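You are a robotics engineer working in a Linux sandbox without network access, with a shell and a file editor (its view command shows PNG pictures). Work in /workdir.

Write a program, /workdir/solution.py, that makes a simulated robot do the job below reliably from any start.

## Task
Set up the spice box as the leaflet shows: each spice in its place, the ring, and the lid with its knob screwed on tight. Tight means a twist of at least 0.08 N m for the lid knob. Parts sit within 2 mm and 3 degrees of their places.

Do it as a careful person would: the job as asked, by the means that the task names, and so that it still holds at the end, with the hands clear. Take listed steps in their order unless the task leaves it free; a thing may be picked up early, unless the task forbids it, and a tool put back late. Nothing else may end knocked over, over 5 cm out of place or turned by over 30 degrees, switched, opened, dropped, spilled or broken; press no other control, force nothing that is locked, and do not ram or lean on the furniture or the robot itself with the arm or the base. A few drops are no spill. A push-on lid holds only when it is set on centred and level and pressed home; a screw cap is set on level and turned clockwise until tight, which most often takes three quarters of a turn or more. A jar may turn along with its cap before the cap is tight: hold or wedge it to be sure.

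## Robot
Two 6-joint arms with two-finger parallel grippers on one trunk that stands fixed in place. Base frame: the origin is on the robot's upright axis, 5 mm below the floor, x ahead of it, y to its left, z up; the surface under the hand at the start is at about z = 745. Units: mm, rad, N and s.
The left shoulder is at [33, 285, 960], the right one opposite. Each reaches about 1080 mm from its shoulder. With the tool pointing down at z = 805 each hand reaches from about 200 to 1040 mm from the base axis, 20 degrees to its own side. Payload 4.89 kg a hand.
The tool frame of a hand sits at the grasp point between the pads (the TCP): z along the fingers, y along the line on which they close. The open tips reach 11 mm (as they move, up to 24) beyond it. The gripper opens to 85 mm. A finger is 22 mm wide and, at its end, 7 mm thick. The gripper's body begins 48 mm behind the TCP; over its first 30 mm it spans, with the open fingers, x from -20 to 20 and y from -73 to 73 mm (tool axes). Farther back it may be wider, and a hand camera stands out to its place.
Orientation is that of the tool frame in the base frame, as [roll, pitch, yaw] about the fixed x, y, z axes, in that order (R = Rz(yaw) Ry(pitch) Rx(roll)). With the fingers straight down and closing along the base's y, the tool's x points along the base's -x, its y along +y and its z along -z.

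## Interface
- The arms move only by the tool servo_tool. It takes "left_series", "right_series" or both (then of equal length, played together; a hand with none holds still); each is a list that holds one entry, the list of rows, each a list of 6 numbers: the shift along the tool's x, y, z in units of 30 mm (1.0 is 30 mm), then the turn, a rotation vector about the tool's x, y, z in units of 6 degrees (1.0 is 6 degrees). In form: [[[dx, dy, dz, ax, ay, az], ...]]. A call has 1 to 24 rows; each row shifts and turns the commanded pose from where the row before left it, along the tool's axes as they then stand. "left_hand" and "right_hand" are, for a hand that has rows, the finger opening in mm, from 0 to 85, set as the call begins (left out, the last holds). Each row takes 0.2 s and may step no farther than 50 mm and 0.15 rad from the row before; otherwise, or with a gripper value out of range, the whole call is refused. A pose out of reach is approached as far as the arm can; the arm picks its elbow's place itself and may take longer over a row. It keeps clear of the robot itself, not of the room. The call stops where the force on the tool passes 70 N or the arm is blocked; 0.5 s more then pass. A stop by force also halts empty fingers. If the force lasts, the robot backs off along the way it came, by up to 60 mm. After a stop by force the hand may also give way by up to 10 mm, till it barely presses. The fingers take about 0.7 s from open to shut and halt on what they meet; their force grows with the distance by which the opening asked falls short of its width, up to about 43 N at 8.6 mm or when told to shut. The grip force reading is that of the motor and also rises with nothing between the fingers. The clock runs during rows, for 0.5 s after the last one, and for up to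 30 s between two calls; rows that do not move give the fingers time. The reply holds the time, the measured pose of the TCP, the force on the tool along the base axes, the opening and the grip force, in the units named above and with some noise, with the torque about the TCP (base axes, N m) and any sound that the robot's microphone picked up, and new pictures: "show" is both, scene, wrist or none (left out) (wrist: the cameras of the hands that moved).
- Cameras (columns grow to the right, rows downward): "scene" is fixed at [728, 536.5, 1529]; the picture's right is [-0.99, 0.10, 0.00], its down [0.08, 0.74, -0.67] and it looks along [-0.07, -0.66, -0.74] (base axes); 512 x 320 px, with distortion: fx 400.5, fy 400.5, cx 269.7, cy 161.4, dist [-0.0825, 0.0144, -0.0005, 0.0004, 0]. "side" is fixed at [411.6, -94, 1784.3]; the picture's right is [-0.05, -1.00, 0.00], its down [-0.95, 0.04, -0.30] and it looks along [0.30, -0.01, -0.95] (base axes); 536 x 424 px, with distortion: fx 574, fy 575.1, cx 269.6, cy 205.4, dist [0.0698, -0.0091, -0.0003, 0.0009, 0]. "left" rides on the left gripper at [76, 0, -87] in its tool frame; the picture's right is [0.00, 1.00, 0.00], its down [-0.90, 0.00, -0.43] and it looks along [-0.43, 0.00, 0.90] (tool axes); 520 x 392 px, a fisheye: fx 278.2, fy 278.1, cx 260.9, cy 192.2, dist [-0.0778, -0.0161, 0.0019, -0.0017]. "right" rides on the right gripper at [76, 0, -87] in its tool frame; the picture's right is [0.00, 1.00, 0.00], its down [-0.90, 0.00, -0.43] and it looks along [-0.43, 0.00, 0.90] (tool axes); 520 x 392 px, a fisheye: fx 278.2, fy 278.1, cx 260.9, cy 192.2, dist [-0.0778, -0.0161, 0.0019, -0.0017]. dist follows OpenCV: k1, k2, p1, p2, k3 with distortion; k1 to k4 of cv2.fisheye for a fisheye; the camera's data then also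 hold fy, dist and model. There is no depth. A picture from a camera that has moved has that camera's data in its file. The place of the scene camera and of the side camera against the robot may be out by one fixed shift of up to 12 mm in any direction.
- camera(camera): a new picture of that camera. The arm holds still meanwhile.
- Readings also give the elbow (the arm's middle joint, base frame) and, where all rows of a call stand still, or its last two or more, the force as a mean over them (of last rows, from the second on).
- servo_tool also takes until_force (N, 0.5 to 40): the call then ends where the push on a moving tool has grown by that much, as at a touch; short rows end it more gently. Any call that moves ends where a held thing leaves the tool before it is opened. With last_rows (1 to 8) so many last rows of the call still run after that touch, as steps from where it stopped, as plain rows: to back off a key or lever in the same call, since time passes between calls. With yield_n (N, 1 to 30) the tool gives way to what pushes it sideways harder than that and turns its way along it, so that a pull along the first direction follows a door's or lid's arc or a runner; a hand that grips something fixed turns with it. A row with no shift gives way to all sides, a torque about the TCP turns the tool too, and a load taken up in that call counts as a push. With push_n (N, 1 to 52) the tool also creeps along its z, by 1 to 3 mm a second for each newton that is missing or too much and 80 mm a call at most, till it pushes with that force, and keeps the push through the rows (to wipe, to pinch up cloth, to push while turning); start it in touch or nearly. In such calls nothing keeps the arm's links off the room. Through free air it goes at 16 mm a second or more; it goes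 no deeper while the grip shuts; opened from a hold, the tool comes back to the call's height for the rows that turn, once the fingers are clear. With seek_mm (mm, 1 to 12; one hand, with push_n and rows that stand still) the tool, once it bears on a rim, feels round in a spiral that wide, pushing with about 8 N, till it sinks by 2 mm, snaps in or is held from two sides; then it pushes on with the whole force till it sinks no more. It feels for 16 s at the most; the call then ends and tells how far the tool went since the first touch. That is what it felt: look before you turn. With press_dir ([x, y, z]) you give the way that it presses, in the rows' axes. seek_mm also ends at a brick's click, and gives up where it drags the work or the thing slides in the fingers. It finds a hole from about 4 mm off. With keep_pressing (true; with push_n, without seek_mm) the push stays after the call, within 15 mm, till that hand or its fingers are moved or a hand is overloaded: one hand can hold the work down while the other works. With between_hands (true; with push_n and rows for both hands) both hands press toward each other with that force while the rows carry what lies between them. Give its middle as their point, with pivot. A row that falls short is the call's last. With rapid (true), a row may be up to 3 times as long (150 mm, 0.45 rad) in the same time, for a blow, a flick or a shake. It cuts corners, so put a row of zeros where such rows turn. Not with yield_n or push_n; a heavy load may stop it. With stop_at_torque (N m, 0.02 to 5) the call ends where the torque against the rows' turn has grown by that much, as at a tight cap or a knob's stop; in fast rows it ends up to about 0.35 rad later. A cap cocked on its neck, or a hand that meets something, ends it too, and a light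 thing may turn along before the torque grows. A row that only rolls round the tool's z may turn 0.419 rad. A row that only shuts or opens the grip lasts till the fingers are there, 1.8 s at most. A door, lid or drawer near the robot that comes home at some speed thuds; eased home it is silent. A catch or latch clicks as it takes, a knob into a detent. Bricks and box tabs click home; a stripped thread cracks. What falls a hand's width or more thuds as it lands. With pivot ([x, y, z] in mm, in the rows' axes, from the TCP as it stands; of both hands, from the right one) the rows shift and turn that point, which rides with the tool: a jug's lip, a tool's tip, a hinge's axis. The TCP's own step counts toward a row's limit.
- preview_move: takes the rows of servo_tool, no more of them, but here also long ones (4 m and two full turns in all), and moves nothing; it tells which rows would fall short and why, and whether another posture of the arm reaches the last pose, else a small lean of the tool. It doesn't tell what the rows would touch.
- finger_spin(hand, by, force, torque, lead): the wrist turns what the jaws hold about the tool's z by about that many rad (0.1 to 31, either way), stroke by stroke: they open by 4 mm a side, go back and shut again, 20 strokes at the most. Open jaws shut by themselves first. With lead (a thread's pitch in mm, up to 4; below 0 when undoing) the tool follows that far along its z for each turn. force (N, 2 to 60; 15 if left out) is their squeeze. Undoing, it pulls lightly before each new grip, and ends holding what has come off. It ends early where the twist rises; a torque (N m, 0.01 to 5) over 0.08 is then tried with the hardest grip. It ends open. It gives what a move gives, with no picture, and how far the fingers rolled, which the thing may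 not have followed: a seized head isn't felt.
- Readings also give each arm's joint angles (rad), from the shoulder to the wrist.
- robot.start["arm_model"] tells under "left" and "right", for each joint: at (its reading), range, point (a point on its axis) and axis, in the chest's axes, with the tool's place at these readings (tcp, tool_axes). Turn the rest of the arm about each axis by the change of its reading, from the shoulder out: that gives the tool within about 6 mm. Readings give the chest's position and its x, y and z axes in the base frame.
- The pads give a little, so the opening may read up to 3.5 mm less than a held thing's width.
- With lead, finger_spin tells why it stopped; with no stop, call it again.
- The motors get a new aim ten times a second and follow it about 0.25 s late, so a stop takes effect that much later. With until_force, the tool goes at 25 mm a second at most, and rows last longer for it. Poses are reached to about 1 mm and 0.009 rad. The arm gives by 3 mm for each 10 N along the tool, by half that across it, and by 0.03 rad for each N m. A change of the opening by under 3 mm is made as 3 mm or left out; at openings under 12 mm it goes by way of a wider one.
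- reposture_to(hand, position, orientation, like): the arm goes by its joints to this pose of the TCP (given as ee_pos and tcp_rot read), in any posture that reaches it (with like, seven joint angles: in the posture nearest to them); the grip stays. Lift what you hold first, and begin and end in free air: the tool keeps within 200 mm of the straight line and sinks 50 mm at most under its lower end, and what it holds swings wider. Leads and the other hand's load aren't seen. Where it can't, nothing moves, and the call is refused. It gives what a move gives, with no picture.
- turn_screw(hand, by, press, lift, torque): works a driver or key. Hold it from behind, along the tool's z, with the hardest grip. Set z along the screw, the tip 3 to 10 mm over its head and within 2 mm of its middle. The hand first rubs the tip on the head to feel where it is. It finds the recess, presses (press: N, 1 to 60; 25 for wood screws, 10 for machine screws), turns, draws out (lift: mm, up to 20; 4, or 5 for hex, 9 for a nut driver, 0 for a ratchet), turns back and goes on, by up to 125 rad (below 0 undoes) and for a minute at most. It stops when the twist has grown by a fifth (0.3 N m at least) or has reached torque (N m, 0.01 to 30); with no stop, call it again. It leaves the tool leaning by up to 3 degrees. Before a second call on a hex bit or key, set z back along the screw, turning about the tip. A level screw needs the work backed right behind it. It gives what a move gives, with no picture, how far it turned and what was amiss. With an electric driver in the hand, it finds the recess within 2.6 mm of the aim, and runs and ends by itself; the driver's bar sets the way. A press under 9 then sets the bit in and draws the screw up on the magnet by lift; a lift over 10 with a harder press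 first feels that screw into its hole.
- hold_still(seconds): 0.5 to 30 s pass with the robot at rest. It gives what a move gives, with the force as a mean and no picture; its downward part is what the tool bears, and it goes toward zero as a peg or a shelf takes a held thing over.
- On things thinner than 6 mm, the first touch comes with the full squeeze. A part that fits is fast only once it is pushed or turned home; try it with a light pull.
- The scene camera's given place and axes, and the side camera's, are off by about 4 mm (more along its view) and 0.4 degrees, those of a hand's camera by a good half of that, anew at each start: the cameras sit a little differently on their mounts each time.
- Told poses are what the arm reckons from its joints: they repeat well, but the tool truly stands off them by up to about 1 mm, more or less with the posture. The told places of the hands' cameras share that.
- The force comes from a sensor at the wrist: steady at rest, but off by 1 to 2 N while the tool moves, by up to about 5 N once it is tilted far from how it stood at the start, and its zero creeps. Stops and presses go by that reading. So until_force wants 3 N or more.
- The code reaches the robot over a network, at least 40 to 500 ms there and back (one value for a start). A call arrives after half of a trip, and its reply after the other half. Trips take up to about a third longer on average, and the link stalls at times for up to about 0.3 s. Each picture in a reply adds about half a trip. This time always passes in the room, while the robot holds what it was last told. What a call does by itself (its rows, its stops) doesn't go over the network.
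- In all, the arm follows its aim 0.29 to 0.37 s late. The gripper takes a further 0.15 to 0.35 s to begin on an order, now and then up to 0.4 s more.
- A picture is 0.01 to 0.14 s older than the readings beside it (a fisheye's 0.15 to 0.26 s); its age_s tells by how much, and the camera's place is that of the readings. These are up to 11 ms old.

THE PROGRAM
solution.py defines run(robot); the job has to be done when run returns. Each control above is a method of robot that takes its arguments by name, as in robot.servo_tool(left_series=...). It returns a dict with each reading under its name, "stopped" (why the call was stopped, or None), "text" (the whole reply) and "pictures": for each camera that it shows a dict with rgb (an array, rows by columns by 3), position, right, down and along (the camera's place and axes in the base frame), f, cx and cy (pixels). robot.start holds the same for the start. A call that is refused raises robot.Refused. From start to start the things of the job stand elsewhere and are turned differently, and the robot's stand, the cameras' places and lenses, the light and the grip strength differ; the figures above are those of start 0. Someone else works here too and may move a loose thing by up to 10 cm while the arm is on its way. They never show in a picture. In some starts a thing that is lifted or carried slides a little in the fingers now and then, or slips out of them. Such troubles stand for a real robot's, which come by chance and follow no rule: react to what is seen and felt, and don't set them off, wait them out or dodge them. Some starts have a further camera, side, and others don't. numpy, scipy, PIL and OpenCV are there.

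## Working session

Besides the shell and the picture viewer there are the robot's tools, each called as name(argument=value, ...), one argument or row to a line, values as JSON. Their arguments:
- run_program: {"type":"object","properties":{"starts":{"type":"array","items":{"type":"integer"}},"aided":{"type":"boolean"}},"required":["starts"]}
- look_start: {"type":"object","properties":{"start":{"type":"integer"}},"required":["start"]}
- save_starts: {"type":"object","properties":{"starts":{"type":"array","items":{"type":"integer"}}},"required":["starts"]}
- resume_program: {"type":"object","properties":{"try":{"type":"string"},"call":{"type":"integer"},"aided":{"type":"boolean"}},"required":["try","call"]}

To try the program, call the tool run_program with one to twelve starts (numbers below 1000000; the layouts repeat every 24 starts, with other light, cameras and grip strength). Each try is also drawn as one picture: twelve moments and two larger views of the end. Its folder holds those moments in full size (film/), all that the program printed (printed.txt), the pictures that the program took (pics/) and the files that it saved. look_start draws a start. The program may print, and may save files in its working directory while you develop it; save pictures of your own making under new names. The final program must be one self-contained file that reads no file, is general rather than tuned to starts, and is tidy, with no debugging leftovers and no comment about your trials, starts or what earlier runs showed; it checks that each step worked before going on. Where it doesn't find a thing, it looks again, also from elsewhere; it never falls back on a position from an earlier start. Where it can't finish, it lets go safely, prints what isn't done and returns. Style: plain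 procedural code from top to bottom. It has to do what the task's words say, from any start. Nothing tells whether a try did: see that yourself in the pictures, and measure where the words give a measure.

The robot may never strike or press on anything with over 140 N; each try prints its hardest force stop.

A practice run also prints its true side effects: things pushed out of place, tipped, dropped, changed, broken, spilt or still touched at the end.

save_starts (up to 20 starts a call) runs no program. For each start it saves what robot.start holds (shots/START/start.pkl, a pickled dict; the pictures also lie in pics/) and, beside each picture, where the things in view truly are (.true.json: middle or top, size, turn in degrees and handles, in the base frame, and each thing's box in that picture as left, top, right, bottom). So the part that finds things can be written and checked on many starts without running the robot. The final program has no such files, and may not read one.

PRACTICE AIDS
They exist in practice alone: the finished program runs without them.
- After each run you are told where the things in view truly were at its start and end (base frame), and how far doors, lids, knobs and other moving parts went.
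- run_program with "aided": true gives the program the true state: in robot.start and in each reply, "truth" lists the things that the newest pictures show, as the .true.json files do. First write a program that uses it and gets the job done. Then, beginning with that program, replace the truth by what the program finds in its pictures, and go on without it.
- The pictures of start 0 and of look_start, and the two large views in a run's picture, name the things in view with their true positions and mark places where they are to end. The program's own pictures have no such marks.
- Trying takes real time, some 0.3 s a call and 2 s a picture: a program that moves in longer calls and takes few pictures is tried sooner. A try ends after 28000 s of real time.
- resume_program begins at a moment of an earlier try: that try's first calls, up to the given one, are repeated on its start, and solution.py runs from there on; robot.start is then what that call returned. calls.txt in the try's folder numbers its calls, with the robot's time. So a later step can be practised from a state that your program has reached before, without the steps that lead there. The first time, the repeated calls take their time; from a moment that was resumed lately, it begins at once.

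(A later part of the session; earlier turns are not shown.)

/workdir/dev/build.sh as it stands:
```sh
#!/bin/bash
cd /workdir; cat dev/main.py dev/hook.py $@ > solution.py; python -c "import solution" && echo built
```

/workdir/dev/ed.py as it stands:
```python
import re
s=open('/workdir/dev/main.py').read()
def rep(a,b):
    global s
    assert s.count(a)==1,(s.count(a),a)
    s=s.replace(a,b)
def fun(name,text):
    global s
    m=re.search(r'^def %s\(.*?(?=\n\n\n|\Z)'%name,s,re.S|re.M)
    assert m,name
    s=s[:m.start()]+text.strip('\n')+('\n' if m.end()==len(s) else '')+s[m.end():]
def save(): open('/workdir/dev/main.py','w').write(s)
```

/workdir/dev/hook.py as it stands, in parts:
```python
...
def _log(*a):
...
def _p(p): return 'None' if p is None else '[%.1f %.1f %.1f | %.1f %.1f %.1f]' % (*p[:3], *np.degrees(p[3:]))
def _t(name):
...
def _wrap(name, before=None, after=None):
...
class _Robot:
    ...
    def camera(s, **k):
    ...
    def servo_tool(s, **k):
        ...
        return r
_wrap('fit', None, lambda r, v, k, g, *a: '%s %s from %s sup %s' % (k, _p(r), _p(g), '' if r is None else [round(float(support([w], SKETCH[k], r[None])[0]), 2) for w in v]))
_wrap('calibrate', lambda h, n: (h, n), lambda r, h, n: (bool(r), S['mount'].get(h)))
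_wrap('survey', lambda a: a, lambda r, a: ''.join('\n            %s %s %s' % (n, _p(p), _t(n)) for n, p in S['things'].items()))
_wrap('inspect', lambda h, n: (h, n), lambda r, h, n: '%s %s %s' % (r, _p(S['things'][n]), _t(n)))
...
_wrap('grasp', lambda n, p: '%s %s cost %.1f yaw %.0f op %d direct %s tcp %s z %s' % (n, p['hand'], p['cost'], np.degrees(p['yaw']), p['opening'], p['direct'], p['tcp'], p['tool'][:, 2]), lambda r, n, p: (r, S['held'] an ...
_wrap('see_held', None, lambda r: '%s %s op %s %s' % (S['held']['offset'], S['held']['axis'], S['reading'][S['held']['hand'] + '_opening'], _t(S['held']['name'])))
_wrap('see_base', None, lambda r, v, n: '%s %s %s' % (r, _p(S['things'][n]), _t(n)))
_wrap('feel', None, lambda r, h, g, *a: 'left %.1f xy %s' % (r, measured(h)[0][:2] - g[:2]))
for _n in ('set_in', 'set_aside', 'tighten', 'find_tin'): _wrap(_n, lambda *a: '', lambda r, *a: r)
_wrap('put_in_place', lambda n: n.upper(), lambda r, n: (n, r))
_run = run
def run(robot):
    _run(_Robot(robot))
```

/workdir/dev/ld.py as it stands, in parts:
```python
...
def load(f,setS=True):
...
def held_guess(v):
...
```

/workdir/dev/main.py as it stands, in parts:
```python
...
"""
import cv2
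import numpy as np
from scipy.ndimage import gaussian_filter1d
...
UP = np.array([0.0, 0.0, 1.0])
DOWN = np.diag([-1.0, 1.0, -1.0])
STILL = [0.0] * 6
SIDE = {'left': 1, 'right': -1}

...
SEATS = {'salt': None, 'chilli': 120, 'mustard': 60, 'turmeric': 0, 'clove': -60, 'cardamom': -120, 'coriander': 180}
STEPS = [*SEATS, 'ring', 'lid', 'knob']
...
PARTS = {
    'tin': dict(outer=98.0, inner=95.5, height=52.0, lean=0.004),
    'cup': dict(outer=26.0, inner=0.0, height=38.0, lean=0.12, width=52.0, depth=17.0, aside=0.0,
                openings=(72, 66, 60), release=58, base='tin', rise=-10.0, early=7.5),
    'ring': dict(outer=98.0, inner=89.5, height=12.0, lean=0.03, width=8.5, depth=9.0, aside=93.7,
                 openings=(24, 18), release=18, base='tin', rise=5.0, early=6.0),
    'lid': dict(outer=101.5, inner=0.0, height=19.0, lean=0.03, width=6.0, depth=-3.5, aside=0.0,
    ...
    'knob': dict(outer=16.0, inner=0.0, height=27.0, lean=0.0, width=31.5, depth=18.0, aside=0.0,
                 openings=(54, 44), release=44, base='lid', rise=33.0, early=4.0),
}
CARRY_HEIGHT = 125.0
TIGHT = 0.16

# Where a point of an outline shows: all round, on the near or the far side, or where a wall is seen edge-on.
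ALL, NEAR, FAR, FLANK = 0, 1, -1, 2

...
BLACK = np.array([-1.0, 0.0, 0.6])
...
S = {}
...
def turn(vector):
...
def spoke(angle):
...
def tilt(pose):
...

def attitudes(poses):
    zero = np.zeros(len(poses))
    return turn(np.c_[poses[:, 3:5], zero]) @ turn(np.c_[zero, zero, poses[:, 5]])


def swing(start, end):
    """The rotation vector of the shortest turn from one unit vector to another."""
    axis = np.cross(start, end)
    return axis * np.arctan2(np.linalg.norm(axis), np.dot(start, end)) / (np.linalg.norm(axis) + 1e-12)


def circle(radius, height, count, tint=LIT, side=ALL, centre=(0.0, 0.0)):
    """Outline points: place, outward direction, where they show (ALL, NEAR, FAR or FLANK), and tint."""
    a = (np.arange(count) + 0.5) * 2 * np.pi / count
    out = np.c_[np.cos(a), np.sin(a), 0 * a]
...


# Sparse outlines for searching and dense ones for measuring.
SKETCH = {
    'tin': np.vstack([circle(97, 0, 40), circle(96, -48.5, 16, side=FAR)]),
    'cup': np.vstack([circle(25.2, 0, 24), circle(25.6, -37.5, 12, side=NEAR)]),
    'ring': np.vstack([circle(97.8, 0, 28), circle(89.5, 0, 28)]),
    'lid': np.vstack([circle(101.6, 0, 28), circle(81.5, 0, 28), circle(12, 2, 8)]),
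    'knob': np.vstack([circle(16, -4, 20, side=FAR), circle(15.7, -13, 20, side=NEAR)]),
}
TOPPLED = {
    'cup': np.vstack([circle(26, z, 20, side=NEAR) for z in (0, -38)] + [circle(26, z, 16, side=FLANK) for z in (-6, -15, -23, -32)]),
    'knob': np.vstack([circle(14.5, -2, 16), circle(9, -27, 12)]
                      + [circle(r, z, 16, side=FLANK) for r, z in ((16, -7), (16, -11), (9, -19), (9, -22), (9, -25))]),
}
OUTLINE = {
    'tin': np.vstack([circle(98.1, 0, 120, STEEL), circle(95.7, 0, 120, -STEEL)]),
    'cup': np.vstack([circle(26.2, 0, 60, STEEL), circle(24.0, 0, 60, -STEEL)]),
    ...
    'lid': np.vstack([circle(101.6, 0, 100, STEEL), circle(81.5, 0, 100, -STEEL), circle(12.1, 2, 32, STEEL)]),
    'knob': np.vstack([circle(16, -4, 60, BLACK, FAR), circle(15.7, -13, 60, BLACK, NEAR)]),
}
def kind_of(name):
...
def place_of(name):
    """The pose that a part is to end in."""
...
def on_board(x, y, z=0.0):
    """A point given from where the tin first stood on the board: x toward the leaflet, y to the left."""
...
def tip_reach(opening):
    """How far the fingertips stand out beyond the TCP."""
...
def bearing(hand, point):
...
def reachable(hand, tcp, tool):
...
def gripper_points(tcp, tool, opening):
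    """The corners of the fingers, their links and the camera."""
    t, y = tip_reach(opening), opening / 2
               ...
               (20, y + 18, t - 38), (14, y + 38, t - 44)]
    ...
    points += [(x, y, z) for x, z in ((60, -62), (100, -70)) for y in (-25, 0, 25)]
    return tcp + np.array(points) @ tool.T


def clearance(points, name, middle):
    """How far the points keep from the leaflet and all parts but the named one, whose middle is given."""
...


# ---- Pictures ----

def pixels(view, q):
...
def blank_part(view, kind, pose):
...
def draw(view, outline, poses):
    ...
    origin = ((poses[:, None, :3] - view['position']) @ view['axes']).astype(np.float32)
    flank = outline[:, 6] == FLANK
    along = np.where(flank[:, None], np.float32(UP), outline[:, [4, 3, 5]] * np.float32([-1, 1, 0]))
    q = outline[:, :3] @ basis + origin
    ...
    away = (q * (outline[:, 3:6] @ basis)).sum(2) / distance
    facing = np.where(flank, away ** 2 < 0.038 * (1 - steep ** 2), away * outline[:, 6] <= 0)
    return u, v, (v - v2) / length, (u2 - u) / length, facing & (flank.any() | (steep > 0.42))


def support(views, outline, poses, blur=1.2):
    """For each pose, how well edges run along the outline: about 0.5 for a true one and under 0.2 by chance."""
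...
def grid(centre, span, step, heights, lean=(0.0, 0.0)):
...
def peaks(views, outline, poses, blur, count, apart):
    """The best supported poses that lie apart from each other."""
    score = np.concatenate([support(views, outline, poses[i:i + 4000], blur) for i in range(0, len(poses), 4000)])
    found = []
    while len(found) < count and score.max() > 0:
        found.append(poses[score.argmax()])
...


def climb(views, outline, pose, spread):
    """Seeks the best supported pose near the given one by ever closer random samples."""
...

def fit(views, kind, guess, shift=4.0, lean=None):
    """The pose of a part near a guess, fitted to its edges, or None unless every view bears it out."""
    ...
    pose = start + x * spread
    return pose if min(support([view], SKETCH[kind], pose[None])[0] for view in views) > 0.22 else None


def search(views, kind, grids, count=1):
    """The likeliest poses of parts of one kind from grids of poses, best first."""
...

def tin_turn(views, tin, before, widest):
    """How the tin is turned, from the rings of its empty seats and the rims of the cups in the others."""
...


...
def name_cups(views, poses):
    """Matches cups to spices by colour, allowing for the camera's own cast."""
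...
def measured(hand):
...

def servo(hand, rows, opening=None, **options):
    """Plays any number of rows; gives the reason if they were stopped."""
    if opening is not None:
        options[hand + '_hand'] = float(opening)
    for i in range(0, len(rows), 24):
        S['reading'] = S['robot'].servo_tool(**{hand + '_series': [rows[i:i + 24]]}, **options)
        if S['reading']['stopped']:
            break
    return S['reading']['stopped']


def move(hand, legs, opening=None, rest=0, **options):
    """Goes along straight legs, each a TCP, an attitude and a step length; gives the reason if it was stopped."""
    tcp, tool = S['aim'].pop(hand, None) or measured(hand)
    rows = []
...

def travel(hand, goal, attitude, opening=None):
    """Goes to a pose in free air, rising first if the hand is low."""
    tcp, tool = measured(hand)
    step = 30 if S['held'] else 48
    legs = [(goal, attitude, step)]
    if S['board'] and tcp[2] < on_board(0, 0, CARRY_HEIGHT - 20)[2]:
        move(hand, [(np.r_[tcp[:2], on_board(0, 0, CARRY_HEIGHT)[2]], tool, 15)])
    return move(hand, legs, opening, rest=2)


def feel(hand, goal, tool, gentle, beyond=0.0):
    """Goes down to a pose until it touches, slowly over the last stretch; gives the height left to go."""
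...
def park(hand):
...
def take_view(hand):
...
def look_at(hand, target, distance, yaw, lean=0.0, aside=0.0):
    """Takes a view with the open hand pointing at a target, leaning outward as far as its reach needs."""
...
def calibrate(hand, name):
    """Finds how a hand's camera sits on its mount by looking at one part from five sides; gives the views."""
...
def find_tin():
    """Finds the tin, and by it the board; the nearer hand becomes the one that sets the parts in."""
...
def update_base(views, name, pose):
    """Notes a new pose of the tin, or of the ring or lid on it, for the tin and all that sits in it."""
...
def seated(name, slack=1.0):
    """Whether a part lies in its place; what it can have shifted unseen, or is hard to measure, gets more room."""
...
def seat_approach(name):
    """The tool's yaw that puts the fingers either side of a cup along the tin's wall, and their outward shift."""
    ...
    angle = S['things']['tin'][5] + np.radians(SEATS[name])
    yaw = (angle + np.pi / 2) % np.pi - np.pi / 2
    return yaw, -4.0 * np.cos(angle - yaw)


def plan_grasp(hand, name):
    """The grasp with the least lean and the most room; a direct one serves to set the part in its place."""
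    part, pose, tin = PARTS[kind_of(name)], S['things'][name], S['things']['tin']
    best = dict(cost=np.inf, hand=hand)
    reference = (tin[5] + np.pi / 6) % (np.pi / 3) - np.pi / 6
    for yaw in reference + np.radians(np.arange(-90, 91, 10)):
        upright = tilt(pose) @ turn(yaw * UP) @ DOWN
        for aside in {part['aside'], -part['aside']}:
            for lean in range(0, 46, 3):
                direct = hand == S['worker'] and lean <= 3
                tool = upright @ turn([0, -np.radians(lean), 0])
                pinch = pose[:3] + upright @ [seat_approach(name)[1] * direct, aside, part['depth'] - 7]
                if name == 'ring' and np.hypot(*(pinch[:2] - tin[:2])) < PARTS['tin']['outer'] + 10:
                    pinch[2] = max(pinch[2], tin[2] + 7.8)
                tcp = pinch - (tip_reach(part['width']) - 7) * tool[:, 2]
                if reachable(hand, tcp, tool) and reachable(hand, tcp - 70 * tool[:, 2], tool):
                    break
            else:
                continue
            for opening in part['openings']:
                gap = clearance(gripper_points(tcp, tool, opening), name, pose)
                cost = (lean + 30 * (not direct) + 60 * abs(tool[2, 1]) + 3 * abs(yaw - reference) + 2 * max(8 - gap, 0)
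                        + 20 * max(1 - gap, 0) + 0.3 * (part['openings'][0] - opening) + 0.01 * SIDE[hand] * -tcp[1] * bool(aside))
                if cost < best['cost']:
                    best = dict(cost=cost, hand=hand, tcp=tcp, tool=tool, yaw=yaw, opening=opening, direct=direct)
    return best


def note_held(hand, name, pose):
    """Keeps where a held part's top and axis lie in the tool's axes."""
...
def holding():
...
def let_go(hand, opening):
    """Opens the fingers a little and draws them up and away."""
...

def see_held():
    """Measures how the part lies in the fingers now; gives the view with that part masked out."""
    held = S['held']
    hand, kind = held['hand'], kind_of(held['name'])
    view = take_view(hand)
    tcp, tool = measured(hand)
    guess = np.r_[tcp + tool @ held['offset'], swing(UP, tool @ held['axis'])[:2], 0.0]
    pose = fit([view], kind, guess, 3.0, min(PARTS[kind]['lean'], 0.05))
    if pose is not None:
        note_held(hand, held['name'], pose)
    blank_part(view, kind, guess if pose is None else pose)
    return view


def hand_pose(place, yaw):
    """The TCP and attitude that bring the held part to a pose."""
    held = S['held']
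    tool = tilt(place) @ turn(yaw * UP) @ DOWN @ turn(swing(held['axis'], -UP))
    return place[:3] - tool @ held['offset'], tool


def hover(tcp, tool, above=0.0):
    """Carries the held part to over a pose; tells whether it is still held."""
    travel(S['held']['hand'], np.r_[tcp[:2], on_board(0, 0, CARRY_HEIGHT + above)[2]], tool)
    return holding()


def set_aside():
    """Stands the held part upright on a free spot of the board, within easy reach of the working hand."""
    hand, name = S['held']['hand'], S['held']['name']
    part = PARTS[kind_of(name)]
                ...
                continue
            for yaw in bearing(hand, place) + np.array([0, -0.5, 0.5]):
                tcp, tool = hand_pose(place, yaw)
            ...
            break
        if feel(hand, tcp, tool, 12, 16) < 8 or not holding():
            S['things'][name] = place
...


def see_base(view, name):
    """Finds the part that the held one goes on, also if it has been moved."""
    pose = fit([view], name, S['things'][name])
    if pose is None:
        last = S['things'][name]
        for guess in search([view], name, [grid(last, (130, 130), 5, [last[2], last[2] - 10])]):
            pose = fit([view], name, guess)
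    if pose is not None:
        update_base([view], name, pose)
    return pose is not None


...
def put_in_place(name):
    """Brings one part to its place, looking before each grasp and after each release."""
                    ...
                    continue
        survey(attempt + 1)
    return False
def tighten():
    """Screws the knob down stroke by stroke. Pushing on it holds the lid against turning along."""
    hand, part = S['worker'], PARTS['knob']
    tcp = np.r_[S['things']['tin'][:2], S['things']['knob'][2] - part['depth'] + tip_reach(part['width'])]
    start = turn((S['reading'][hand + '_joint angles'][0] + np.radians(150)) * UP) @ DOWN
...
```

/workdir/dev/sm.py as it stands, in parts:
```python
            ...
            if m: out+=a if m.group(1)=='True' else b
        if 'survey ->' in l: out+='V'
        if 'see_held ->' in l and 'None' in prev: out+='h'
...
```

```bash
cd /workdir; cat > /tmp/e3.py <<'E'
import sys; sys.path.insert(0,'/workdir/dev')
import ed
from ed import *
a=ed.s.index("TOPPLED = {"); b=ed.s.index("OUTLINE = {")
ed.s=ed.s[:a]+'''TOPPLED = {
    'cup': np.vstack([circle(26, z, 20, side=WALL) for z in (0, -38)]
                     + [circle(26, z, 16, side=FLANK) for z in (-6, -15, -23, -32)]),
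    'knob': np.vstack([circle(14.5, -2, 20, side=FAR), circle(15.7, -13, 10, side=NEAR), circle(9, -27, 12, side=NEAR)]
                      + [circle(r, z, 16, side=FLANK) for r, z in ((16, -7), (16, -11), (9, -20), (9, -24))]),
}
'''+ed.s[b:]
rep("# Sparse outlines for searching and dense ones for measuring.","# Sparse outlines for finding upright and toppled parts, and dense ones for measuring.")
rep('''# Where a point of an outline shows: all round, on the near or the far side, or where a wall is seen edge-on.
ALL, NEAR, FAR, FLANK = 0, 1, -1, 2''','''# Where a point of an outline shows: all round, on the near or the far side as seen from over the top,
# where its wall faces the camera, or where its wall is seen edge-on.
ALL, NEAR, FAR, WALL, FLANK = 0, 1, -1, 2, 3''')
rep("where they show (ALL, NEAR, FAR or FLANK), and tint","where they show, and tint")
rep('''    flank = outline[:, 6] == FLANK
    along = np.where(flank[:, None], np.float32(UP)''','''    side = outline[:, 6]
    along = np.where(side[:, None] == FLANK, np.float32(UP)''')
rep('''    facing = np.where(flank, away ** 2 < 0.038 * (1 - steep ** 2), away * outline[:, 6] <= 0)
    return u, v, (v - v2) / length, (u2 - u) / length, facing & (flank.any() | (steep > 0.42))''',
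'''    facing = np.select([side == FLANK, side == WALL], [away ** 2 < 0.038 * (1 - steep ** 2), away < 0], away * steep * side <= 0)
    return u, v, (v - v2) / length, (u2 - u) / length, facing & ((steep > 0.42) | (FLANK in side))''')
rep('''def attitudes(poses):''','''def toppled(pose):
    return np.hypot(pose[3], pose[4]) > 0.55


def attitudes(poses):''')
rep('''def swing(start, end):''','''def folded(angle):
    """The direction of a line, within a quarter turn of zero."""
    return (angle + np.pi / 2) % np.pi - np.pi / 2


def swing(start, end):''')
rep("yaw = (angle + np.pi / 2) % np.pi - np.pi / 2","yaw = folded(angle)")
rep("rise=5.0, early=6.0","rise=5.0, early=9.5")
rep('''"""The corners of the fingers, their links and the camera."""''','''"""The corners of the fingers, their links, the camera and the wrist."""''')
rep('''    return tcp + np.array(points) @ tool.T''','''    points += [(x, y, z) for x in (-45, 45) for y in (-45, 45) for z in (-130, -290)]
    return tcp + np.array(points) @ tool.T''')
fun('clearance','''
def leaflet_gap(points):
    """How far each point keeps from the leaflet, which leans on its stand behind the board."""
    x, y, z = ((points - S['board'][0]) @ turn(S['board'][1] * UP)).T
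    return np.max([0.89 * (217 + 0.5 * z - x), np.abs(y) - 210, z - 270], axis=0)


def clearance(points, name, middle):
    """How far the points keep from the leaflet and all parts but the named one, whose middle is given."""
    gap = leaflet_gap(points).min()
    for other, pose in S['things'].items():
        if other != name:
            part = PARTS[kind_of(other)]
            r = np.hypot(*(points[:, :2] - pose[:2]).T)
            inside = np.hypot(*(middle[:2] - pose[:2])) < part['inner']
            beside = part['inner'] - r if inside else r - part['outer']
            gap = min(gap, np.maximum(beside, points[:, 2] - pose[2]).min())
    return gap
''')
rep("def fit(views, kind, guess, shift=4.0, lean=None):","def fit(views, kind, guess, shift=4.0, lean=None, least=0.21):")
rep("for view in views) > 0.22 else None","for view in views) > least else None")
rep('''def tin_turn(views''','''def search_toppled(views, name, middles):
    """The pose of a toppled cup or knob from a grid of places for its middle, or None; and its support."""
    kind = kind_of(name)
    outline, height = TOPPLED[kind], PARTS[kind]['height']
    middles = vacant(middles, name)
    poses = []
    for lean in (0.8, 1.2, 1.57) if kind == 'cup' else (1.1, 1.57, 2.1, 2.9):
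        for heading in np.arange(0, 6.2, 0.45):
            lying = np.r_[height / 2 * turn(lean * spoke(heading))[:, 2], lean * spoke(heading)]
            poses += peaks(views, outline, middles + lying, 2.5, 3, 25)
    poses = sorted(poses, key=lambda pose: -support(views, outline, pose[None], 2.5)[0])[:20]
    poses = [pose for pose in (climb(views, outline, pose, [4, 4, 5, 0.2, 0.2, 0]) for pose in poses) if toppled(pose)]
    scores = [support(views, outline, pose[None])[0] for pose in poses]
    if max(scores, default=0) < 0.4:
        return None, 0.0
    pose = poses[np.argmax(scores)]
    axis = tilt(pose)[:, 2]
    ends = np.array([[*pose[:3], *swing(UP, axis)], [*(pose[:3] - height * axis), *swing(UP, -axis)]])
    # A cup's open end shows the far side of its rim and the edge of its filling.
    mouth = np.vstack([circle(24, 0, 24, side=FAR), circle(24, -10, 12, side=FAR)])
    return ends[support(views, mouth, ends).argmax() if kind == 'cup' else 0], max(scores)


def tin_turn(views''')
rep('''# ---- Pictures ----
''','''def vacant(poses, name):
    """Those places for a small part that the leaflet and the other cups leave free."""
    free = leaflet_gap(poses[:, :3]) > 5
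    for cup in set(SEATS) & set(S['things']) - {name}:
        free &= np.linalg.norm(poses[:, :3] - S['things'][cup][:3] + 19 * UP, axis=1) > 33
    return poses[free]


# ---- Pictures ----
''')
rep('''    score = np.concatenate([support(views, outline, poses[i:i + 4000], blur) for i in range(0, len(poses), 4000)])
    found = []
    while len(found) < count and score.max() > 0:''','''    score = np.zeros(len(poses))
    for i in range(0, len(poses), 4000):
        score[i:i + 4000] = support(views, outline, poses[i:i + 4000], blur)
    found = []
    while len(found) < count and score.max(initial=0) > 0:''')
fun('survey','''
def survey(again=0, wanted=None):
    """Looks along the board and finds all parts that are not covered; each time from slightly other places."""
    hand, things, done = S['worker'], S['things'], S['done']
    views = []
    for k, y in enumerate(np.linspace(-360, 360, 7) * SIDE[hand]):
        target = on_board(130 if (k + again) % 2 == 0 else -20, y + 30 * (again % 3 - 1) * bool(again), 30)
        views.append(look_at(hand, target, 210, 0.6 * bearing(hand, target)))
    middle, level = on_board(50, 0), S['board'][0][2]
    last = things.get(wanted, middle)

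    def find(kind, step, shapes, count=1):
        grids = [grid(middle, (300, 520), step, [level + height], lean) for height, lean in shapes]
        poses = search(views, kind, [vacant(poses, kind) for poses in grids] if kind == 'knob' else grids, count)
        return [pose for pose in poses if support(views, SKETCH[kind], pose[None])[0] > 0.36]

    def leaning(height, lean):
        return [(height, lean * spoke(k * np.pi / 2)) for k in range(4)]

    base = 'lid' if 'lid' in done else 'ring' if 'ring' in done else 'tin'
    for pose in find(base, 7, [(things[base][2] - level, LEVEL)]):
        update_base(views, base, pose)
    if base == 'tin':
        cups = find('cup', 5, [(40, LEVEL), (29, LEVEL), (79, LEVEL)] + leaning(33, 0.33) + leaning(48, 0.33) * bool(again), 9)
        things.update(name_cups(views, cups) if cups else {})
        done.difference_update([name for name in SEATS if name in done and not seated(name, 4)])
    for kind, step, heights in (('ring', 7, (12, 3, 60)), ('lid', 7, (19, 10, 65)), ('knob', 4, (25, 90))):
        if kind not in done:
            for pose in find(kind, step, [(height, LEVEL) for height in heights] + leaning(40, 0.3) * (kind == wanted != 'knob')):
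                things[kind] = pose
    if kind_of(wanted) in TOPPLED:
        upright = support(views, SKETCH[kind_of(wanted)], things[wanted][None])[0] if wanted in things else 0.0
        if upright < 0.5 or toppled(things[wanted]):
            area = (middle, (300, 520)) if again % 3 == 0 else (last, (150, 150))
            pose, score = search_toppled(views, wanted, grid(*area, 6, level + np.array([17, 30, 48, 70])))
            if pose is not None and score > upright - 0.03:
                things[wanted] = pose
''')
rep("STILL = [0.0] * 6\n","LEVEL = (0.0, 0.0)\nSTILL = [0.0] * 6\n")
fun('inspect','''
def inspect_toppled(hand, name, views):
    """The pose of a part that lies toppled near its last known place, seen also from both its ends, or None."""
    pose = S['things'][name]
    middle = pose[:3] - PARTS[kind_of(name)]['height'] / 2 * tilt(pose)[:, 2]
    middles = grid(middle, (32, 32), 4, middle[2] + np.array([-8, 0, 8]))
    pose, _ = search_toppled(views, name, middles)
    if pose is not None:
        ends = [look_at(hand, middle, 100, folded(np.arctan2(pose[4], pose[3])), aside=aside) for aside in (140, -140)]
        pose, _ = search_toppled(views + ends, name, middles)
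    return pose


def inspect(hand, name):
    """Measures a part from close by, and the tin with it where the part is a cup in the tin."""
    things, kind = S['things'], kind_of(name)
    if hand not in S['mount'] and not toppled(things[name]):
        calibrate(hand, name)
    yaw = 0.5 * bearing(hand, things[name])
    views = [look_at(hand, things[name][:3], 135, yaw, aside=45), look_at(hand, things[name][:3], 95, yaw)]
    pose = None if toppled(things[name]) else fit(views, kind, things[name], least=0.35 if kind == 'knob' else 0.21)
    if pose is None and kind in TOPPLED:
        pose = inspect_toppled(hand, name, views)
    if pose is None:
        return False
    if kind == 'cup' and np.hypot(*(pose[:2] - things['tin'][:2])) < PARTS['tin']['outer']:
        tin = fit(views, 'tin', things['tin'])
        if tin is None:
            return False
        update_base(views, 'tin', tin)
    things[name] = pose
    return True
''')
fun('plan_grasp','''
def plan_grasp(hand, name):
    """The grasp with the least lean and the most room; a direct one serves to set the part in its place."""
    part, pose, tin = PARTS[kind_of(name)], S['things'][name], S['things']['tin']
    best = dict(cost=np.inf, hand=hand)
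    reference = folded(3 * tin[5]) / 3
    depth = 0.4 * part['height'] if toppled(pose) else part['depth'] - PAD
    leans = range(-180, 180, 6) if toppled(pose) else range(0, 46, 3)
    for yaw, aside, lean in product(reference + np.radians(np.arange(-90, 91, 10)), {part['aside'], -part['aside']}, leans):
        upright = tilt(pose) @ turn(yaw * UP) @ DOWN
        tool = upright @ turn([0, -np.radians(lean), 0])
        direct = hand == S['worker'] and abs(lean) <= 3 and not toppled(pose)
        pinch = pose[:3] + upright @ [seat_approach(name)[1] * direct, aside, depth]
        if name == 'ring' and np.hypot(*(pinch[:2] - tin[:2])) < PARTS['tin']['outer'] + 10:
            pinch[2] = max(pinch[2], min(tin[2] + PAD + 0.8, pinch[2] + 5.5))
        tcp = pinch - (tip_reach(part['width']) - PAD) * tool[:, 2]
        effort = abs(lean) + 30 * (not direct) + 90 * abs(tool[2, 1]) + 3 * abs(yaw - reference) - 0.01 * SIDE[hand] * tcp[1] * bool(aside)
        steep = -tool[2, 2] > (0.89 if toppled(pose) else 0.7)
        if effort < best['cost'] and steep and reachable(hand, tcp, tool) and reachable(hand, tcp - 70 * tool[:, 2], tool):
            for opening in part['openings']:
                gap = clearance(gripper_points(tcp, tool, opening), name, pose)
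                cost = effort + 2 * max(8 - gap, 0) + 20 * max(1 - gap, 0) + 0.3 * (part['openings'][0] - opening)
                if cost < best['cost']:
                    best = dict(cost=cost, hand=hand, tcp=tcp, tool=tool, yaw=yaw, opening=opening, direct=direct)
    return best
''')
rep("import cv2\n","from itertools import product\n\nimport cv2\n")
rep("CARRY_HEIGHT = 125.0\nTIGHT = 0.16\n","""PAD = 7.0  # from the fingertips back to where they pinch
CARRY_HEIGHT = 125.0  # of the TCP over the board
TIGHT = 0.16  # N m, twice what is asked, to be clear of the sensor's noise
""")
fun('see_held','''
def see_held():
    """Measures how the part lies in the fingers now; gives the view with that part masked out."""
    held = S['held']
    hand, kind = held['hand'], kind_of(held['name'])
    view = take_view(hand)
    tcp, tool = measured(hand)
    pose = np.r_[tcp + tool @ held['offset'], swing(UP, tool @ held['axis'])]
    slides = grid((0, 0), (12, 0), 1.0, np.arange(-4, 14))
    poses = pose + np.c_[slides[:, :3] @ tool.T, slides[:, 3:]]
    likeliest = poses[np.argmax(support([view], SKETCH[kind], poses) - 0.005 * np.linalg.norm(slides, axis=1))]
    seen = None if toppled(pose) else fit([view], kind, likeliest, 1.5, min(PARTS[kind]['lean'], 0.04), 0.15)
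    if seen is not None:
        # A small change is mostly the error of the one view, a large one a slide in the fingers.
        change = np.linalg.norm((seen - pose)[:3]) + PARTS[kind]['outer'] * np.linalg.norm((seen - pose)[3:])
        pose = pose + (seen - pose) * np.interp(change, [2.5, 4.0], [0.25, 1.0])
        note_held(hand, held['name'], pose)
    blank_part(view, kind, pose)
    return view
''')
fun('hand_pose','''
def hand_pose(place, yaw):
    """The TCP and attitude that bring the held part to a pose, as nearly upright as the hand's room to lean allows."""
    held = S['held']
    righting = np.clip(swing(held['axis'], -UP), [-0.3, -0.62, 0], [0.3, 0.8, 0])
    tool = tilt(place) @ turn(yaw * UP) @ DOWN @ turn(righting)
    return place[:3] - tool @ held['offset'], tool
''')
rep("np.array([0, -0.5, 0.5]):","np.array([0, -0.5, 0.5, -1.2, 1.2]):")
rep("if feel(hand, tcp, tool, 12, 16) < 8 or not holding():","if feel(hand, tcp, tool, 20, 20) < 14 or not holding():")
fun('see_base','''
def see_base(view, name):
    """The pose of the part that the held one goes on, also if it has been moved, or None."""
    last = S['things'][name]
    pose = fit([view], name, last)
    if pose is None:
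        for guess in search([view], name, [grid(last, (130, 130), 5, last[2] + np.array([-10, 0, 16]))]):
            pose = fit([view], name, guess)
    return pose
''')
fun('set_in','''
def lower_in(tcp, tool):
    """Lowers the held part to its place by touch; tells whether it got there or is out of the fingers."""
    hand, name = S['held']['hand'], S['held']['name']
    early = PARTS[kind_of(name)]['early']
    left = feel(hand, tcp, tool, 20 if name == 'lid' else 12, 4)
    if name == 'knob' and early < left < 22 and holding():
        # The knob stands on the tip of its stud: feel round for the hole.
        outcome = servo(hand, [STILL] * 2, push_n=8, seek_mm=4)
        left = 0.0 if 'two sides' in (outcome or '') else measured(hand)[0][2] - tcp[2]
    return left < early or not holding()


def set_in(yaw):
    """Carries the held part over its place, aims it by what the camera sees of both, and lowers it in."""
    hand, name = S['held']['hand'], S['held']['name']
    part = PARTS[kind_of(name)]
    above, misses, arrived = 60 * (name == 'lid'), 0, False

    def aim():
        return hand_pose(place_of(name), yaw if seat_approach(name)[0] is None else seat_approach(name)[0])

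    for _ in range(7):
        if arrived or misses == 3 or not hover(*aim(), above):
            break
        view = see_held()
        base = see_base(view, part['base'])
        if base is None:
            above = (above + 45) % 135
        elif name == 'knob' and misses and base[2] > S['things']['lid'][2] + 6:
            # The lid has come up with the knob, so the knob is on its stud.
            tcp, tool = measured(hand)
            feel(hand, tcp + (S['things']['lid'] - base)[:3], tool, 6, 4)
            arrived = True
        else:
            update_base([view], part['base'], base)
            if np.hypot(*(aim()[0] - measured(hand)[0])[:2]) < 12 and hover(*aim()):
                arrived = lower_in(*aim())
                misses += not arrived
    if arrived:
        S['things'][name] = place_of(name)
    if arrived or not holding():
        let_go(hand, part['release'])
    else:
        set_aside()
    return arrived
''')
fun('hover','''
def hover(tcp, tool, above=0.0):
    """Carries the held part to over a pose; tells whether it is still held, and notes where it fell if not."""
    hand, name = S['held']['hand'], S['held']['name']
    travel(hand, np.r_[tcp[:2], on_board(0, 0, CARRY_HEIGHT + above)[2]], tool)
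    if not holding():
        S['things'][name] = np.r_[measured(hand)[0][:2], S['things'][name][2:]]
    return holding()
''')
fun('travel','''
def travel(hand, goal, attitude, opening=None):
    """Goes to a pose in free air, rising first if the hand is low."""
    tcp, tool = measured(hand)
    if S['board'] and tcp[2] < on_board(0, 0, CARRY_HEIGHT - 20)[2]:
        if move(hand, [(np.r_[tcp[:2], on_board(0, 0, CARRY_HEIGHT)[2]], tool, 15)]) and S['held']:
            return
    move(hand, [(goal, attitude, 30 if S['held'] else 48)], opening, rest=2)
''')
rep("survey(attempt + 1)","survey(attempt + 1, name)")
rep('''def run(robot):''','''def screw_home():
    """Tightens the knob and sees that it has gone down on a lid that still sits in its place."""
    hand, things = S['worker'], S['things']
    for _ in range(3):
        if tighten() and inspect(hand, 'lid') and inspect(hand, 'knob'):
            if seated('lid') and seated('knob') and things['knob'][2] < place_of('knob')[2] - 1:
                return True
        if not put_in_place('knob'):
            break
    return False


def assemble():
    """Takes the steps in their order; a part that is found out of its place is taken up again."""
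    survey()
    for _ in range(2 * len(STEPS)):
        waiting = [name for name in STEPS if name not in S['done']]
        if not waiting or not put_in_place(waiting[0]) or (waiting[0] == 'knob' and not screw_home()):
            return
        S['done'].add(waiting[0])


def run(robot):''')
fun('run','''
def run(robot):
    S.clear()
    S.update(robot=robot, reading=robot.start, aim={}, parked=set(), mount={}, things={}, done=set(), held=None, board=None)
    if find_tin():
        assemble()
    for hand in SIDE:
        park(hand)
    missing = [name for name in STEPS if name not in S['done']]
    print('Not done: ' + ', '.join(missing) if missing else 'The spice box is set up.')
''')
fun('servo','''
def servo(hand, rows, opening=None, **options):
    """Plays any number of rows; gives the reason if they were stopped or refused."""
    if opening is not None:
        options[hand + '_hand'] = float(opening)
    for i in range(0, len(rows), 24):
        try:
            S['reading'] = S['robot'].servo_tool(**{hand + '_series': [rows[i:i + 24]]}, **options)
        except S['robot'].Refused as refusal:
            return f'refused: {refusal}'
        if S['reading']['stopped']:
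            break
    return S['reading']['stopped']
''')
rep('''    tcp = np.r_[S['things']['tin'][:2], S['things']['knob'][2] - part['depth'] + tip_reach(part['width'])]''',
'''    tin, knob = S['things']['tin'], S['things']['knob']
    # Turning about the tin's middle keeps the lid centred on it.
    tcp = np.r_[knob[:2] + np.clip(tin[:2] - knob[:2], -1.2, 1.2), knob[2] - part['depth'] + tip_reach(part['width'])]''')
save()
E
python /tmp/e3.py; python - <<'E'
s=open('/workdir/dev/hook.py').read()
s=s.replace("lambda r, v, k, g, *a: '%s %s from","lambda r, v, k, g, *a, **kw: '%s %s from")
s=s.replace("_wrap('survey', lambda a: a, lambda r, a:","_wrap('survey', lambda *a: a, lambda r, *a:")
s=s.replace("_wrap('see_base', None, lambda r, v, n: '%s %s %s' % (r, _p(S['things'][n]), _t(n)))","_wrap('see_base', None, lambda r, v, n: '%s %s %s' % (r is not None, _p(r), _t(n)))\n_wrap('search_toppled', None, lambda r, v, n, g: '%s %.2f %s' % (_p(r[0]), r[1], _t(n)))")
s=s.replace("'tighten', 'find_tin')","'tighten', 'find_tin', 'screw_home')")
open('/workdir/dev/hook.py','w').write(s)
E
cat > /tmp/t7.py <<'E'
import sys; sys.path.insert(0,'/workdir/dev')
from ld import *
import glob,copy
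from multiprocessing import Pool
TN = {'tin': 'spice tin', 'ring': 'sealing ring', 'lid': 'glazed lid', 'knob': 'lid knob'}
TOP={'cup':19,'ring':6,'lid':3,'knob':14.5}
def job(f):
    v=load(f); n=S['held']['name']; k=kind_of(n); h0=copy.deepcopy(S['held'])
    t=v['truth'].get(TN.get(n,n+' cup')); true=(np.array(t['centre'])+TOP[k]*UP-v['tcp'])@v['tool']
    out=[]
    for d in ([0,0,0],[5,0,-3],[-4,0,-2],[0,0,-9]):
        S['held']=copy.deepcopy(h0); S['held']['offset']+=d
        M.take_view=lambda h: load(f,False)
        see_held(); out.append(S['held']['offset']-true)
    return f,k,np.array(out),h0['offset']-true
fs=[r[0] for r in pickle.load(open('/tmp/held.pk','rb')) if not ('52/v08' in r[0] and r[0][-5] in '2345678') and not ('48/v08' in r[0])]
R=Pool(2).map(job,fs)
for r in R:
    if np.abs(r[2]).max()>3: print(r[0][5:],r[1],*r[2].round(1),'prior',r[3])
for k in TOP:
    A=np.array([r[2] for r in R if r[1]==k]); print(k,len(A),'med',*np.median(A,0),'\n  sd',*A.std(0))
E
OMP_NUM_THREADS=1 python /tmp/t7.py
```

```text
012_start50/v018.pkl cup [ 0.2 -0.1 -0.8] [ 5.2 -0.1 -3.8] [-3.8 -0.1 -2.8] [ 0.2 -0.1 -9.8] prior [ 0.19 -0.11 -0.78]
012_start52/v081.pkl knob [  4.3   0.5 -15.2] [  4.3  -0.1 -14.2] [  4.3   0.5 -15.2] [  4.3   0.5 -15.2] prior [ -0.66  -0.23 -10.89]
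012_start55/v032.pkl cup [ 1.3  0.4 -3. ] [ 1.3  0.4 -3.1] [ 1.3  0.4 -3.1] [ 1.3  0.4 -3.1] prior [-0.43 -0.11 -0.38]
012_start55/v097.pkl knob [-0.1  0.1  0.6] [ 1.9 -0.1 -1.1] [ 1.1 -0.2 -0.8] [-0.6  0.2 -7.8] prior [-0.56  0.2   1.15]
cup 76 med [ 0.28 -0.05 -0.46] [ 0.79 -0.05 -0.61] [ 0.74 -0.05 -0.61] [ 0.75 -0.05 -0.63] 
  sd [0.66 0.4  0.95] [0.86 0.48 1.11] [0.84 0.48 1.08] [0.68 0.48 1.49]
ring 9 med [-0.    0.15  0.08] [0.59 0.04 0.46] [0.59 0.05 0.46] [0.59 0.04 0.46] 
  sd [0.54 0.46 0.71] [0.55 0.46 0.68] [0.55 0.45 0.68] [0.55 0.45 0.68]
lid 8 med [0.18 0.23 0.08] [0.17 0.31 0.24] [0.17 0.31 0.24] [0.17 0.31 0.24] 
  sd [0.55 0.37 0.73] [0.55 0.38 0.68] [0.55 0.38 0.68] [0.55 0.38 0.68]
knob 9 med [ 0.84  0.1  -0.12] [ 1.87 -0.06 -1.06] [ 1.5   0.01 -0.82] [ 1.5   0.09 -1.32] 
  sd [1.22 0.37 4.78] [0.93 0.32 4.19] [1.   0.35 4.52] [1.23 0.35 4.75]
```

```bash
cd /workdir; cat > /tmp/e4.py <<'E'
import sys; sys.path.insert(0,'/workdir/dev')
import ed
from ed import *
rep("circle(16, -4, 60, BLACK, FAR), circle(15.7, -13, 60, BLACK, NEAR)","circle(16.2, -4, 60, BLACK, FAR), circle(15.9, -13, 60, BLACK, NEAR)")
rep("seek_mm=4","seek_mm=5")
rep('''        if move(hand, [(np.r_[tcp[:2], on_board(0, 0, CARRY_HEIGHT)[2]], tool, 15)]) and S['held']:
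            return
    move(hand, [(goal, attitude, 30 if S['held'] else 48)], opening, rest=2)''','''        move(hand, [(np.r_[tcp[:2], on_board(0, 0, CARRY_HEIGHT)[2]], tool, 15)])
    if not S['held'] or holding():
        move(hand, [(goal, attitude, 30 if S['held'] else 48)], opening, rest=2)''')
rep('''    if kind == 'cup' and np.hypot(*(pose[:2] - things['tin'][:2])) < PARTS['tin']['outer']:
        tin = fit(views, 'tin', things['tin'])
        if tin is None:
            return False
        update_base(views, 'tin', tin)
''','''    if kind in ('cup', 'knob') and np.hypot(*(pose[:2] - things['tin'][:2])) < PARTS['tin']['outer']:
        base = fit(views, PARTS[kind]['base'], things[PARTS[kind]['base']], least=0.18)
        if base is None:
            return False
        update_base(views, PARTS[kind]['base'], base)
''')
rep('"""Measures a part from close by, and the tin with it where the part is a cup in the tin."""','"""Measures a part from close by; with a cup in the tin also the tin, with the knob on the lid also the lid."""')
save()
E
python /tmp/e4.py; cat > /tmp/t8.py <<'E'
import sys,re,glob; sys.path.insert(0,'/workdir/dev')
from ld import *
for r in sorted(glob.glob('runs/012_*')):
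    if '52' in r: continue
    L=open(r+'/log.txt').read().split('put_in_place KNOB')[1]
    ks=[int(x) for x in re.findall(r'pic (\d+)',L)]
    o=[]
    for kk in (ks[:2],ks[2:3],ks[3:5],ks[7:9]):
        V=[load('%s/v%03d.pkl'%(r,k)) for k in kk]
        g=held_guess(V[0]) if len(kk)==1 else S['things']['knob']
        k=fit(V,'knob',g); l=fit(V,'lid',S['things']['lid'])
        o.append((k[:3]-(g[:3] if len(kk)==1 else V[0]['truth']['lid knob']['centre'] if kk[0]==ks[0] else l[:3])).round(1))
    print(*o)
E
python /tmp/t8.py
```

```text
[ 0.6  0.7 13.1] [-0.5 -0.1  0.7] [ 0.3  0.2 31.4] [ 0.2  0.2 28.6]
[ 0.1  0.6 11.7] [-0.4  0.   0.6] [ 0.   0.1 31.9] [ 0.3  0.3 28. ]
[-0.5 -0.1 12.8] [0.2 0.1 0. ] [ 0.3  0.4 31.1] [ 0.4  0.3 28. ]
[-0.4  0.5 13.2] [ 0.4 -0.8 -1.3] [-0.1 -0.  32. ] [ 0.1  0.2 28.4]
[ 0.3  0.6 13.8] [ 0.1 -0.2 -0. ] [-0.8 -0.5 33.5] [ 0.5  0.2 27.9]
[-0.6  1.  13.3] [-0.9 -0.1 -0.6] [ 0.   0.  31.6] [ 0.3  0.2 28.2]
[ 0.8 -0.8 12.3] [-0.7 -0.3  0.6] [ 0.2  0.1 31.4] [ 0.3  0.2 28.2]
```

```bash
cd /workdir; sed -i "s/rise=33.0/rise=31.7/; s/place_of('knob')\[2\] - 1:/place_of('knob')[2] - 1.6:/" dev/main.py; cat > dev/exp2.py <<'E'

_set_in2 = set_in
_SAB = {}
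def set_in(yaw):
    name, hand, T = S['held']['name'], S['held']['hand'], S['things']
    k = int(S['robot'].start['right_ee_pos'][0] * 10) % 5 - 2
    xy = {'salt': lambda: on_board(0.8 * (90 + k), 0.6 * (90 + k)), 'turmeric': lambda: on_board(103 + k, 10),
          'cardamom': lambda: on_board(20, 25 + 3 * k), 'coriander': lambda: on_board(-30, 5 * k),
          'ring': lambda: on_board(10, 70 + 10 * k), 'lid': lambda: on_board(0, -50 + 10 * k), 'knob': lambda: on_board(101 + k, 0)}.get(name)
    if xy is None or name in _SAB: return _set_in2(yaw)
    _SAB[name] = 1
    if hover(*hand_pose(np.r_[xy()[:2], 800, 0, 0, 0], yaw)):
        servo(hand, [STILL] * 8, 85 if name in SEATS else 50)
    S['held'] = None
    T[name] = np.r_[measured(hand)[0][:2], T[name][2:]]
    take_view(hand)
    _log('DROP', name, _t(name))
    return False
E
sed -i "s/        if 'survey ->' in l: out+='V'/        if 'survey ->' in l: out+='V'\n        if ' DROP ' in l: out+='(DROP)'\n        if 'search_toppled ->' in l: out+='x' if 'None' in l.split('TRUE')[0] else 'o'/" dev/sm.py; bash dev/build.sh dev/exp2.py
```

```text
built
```

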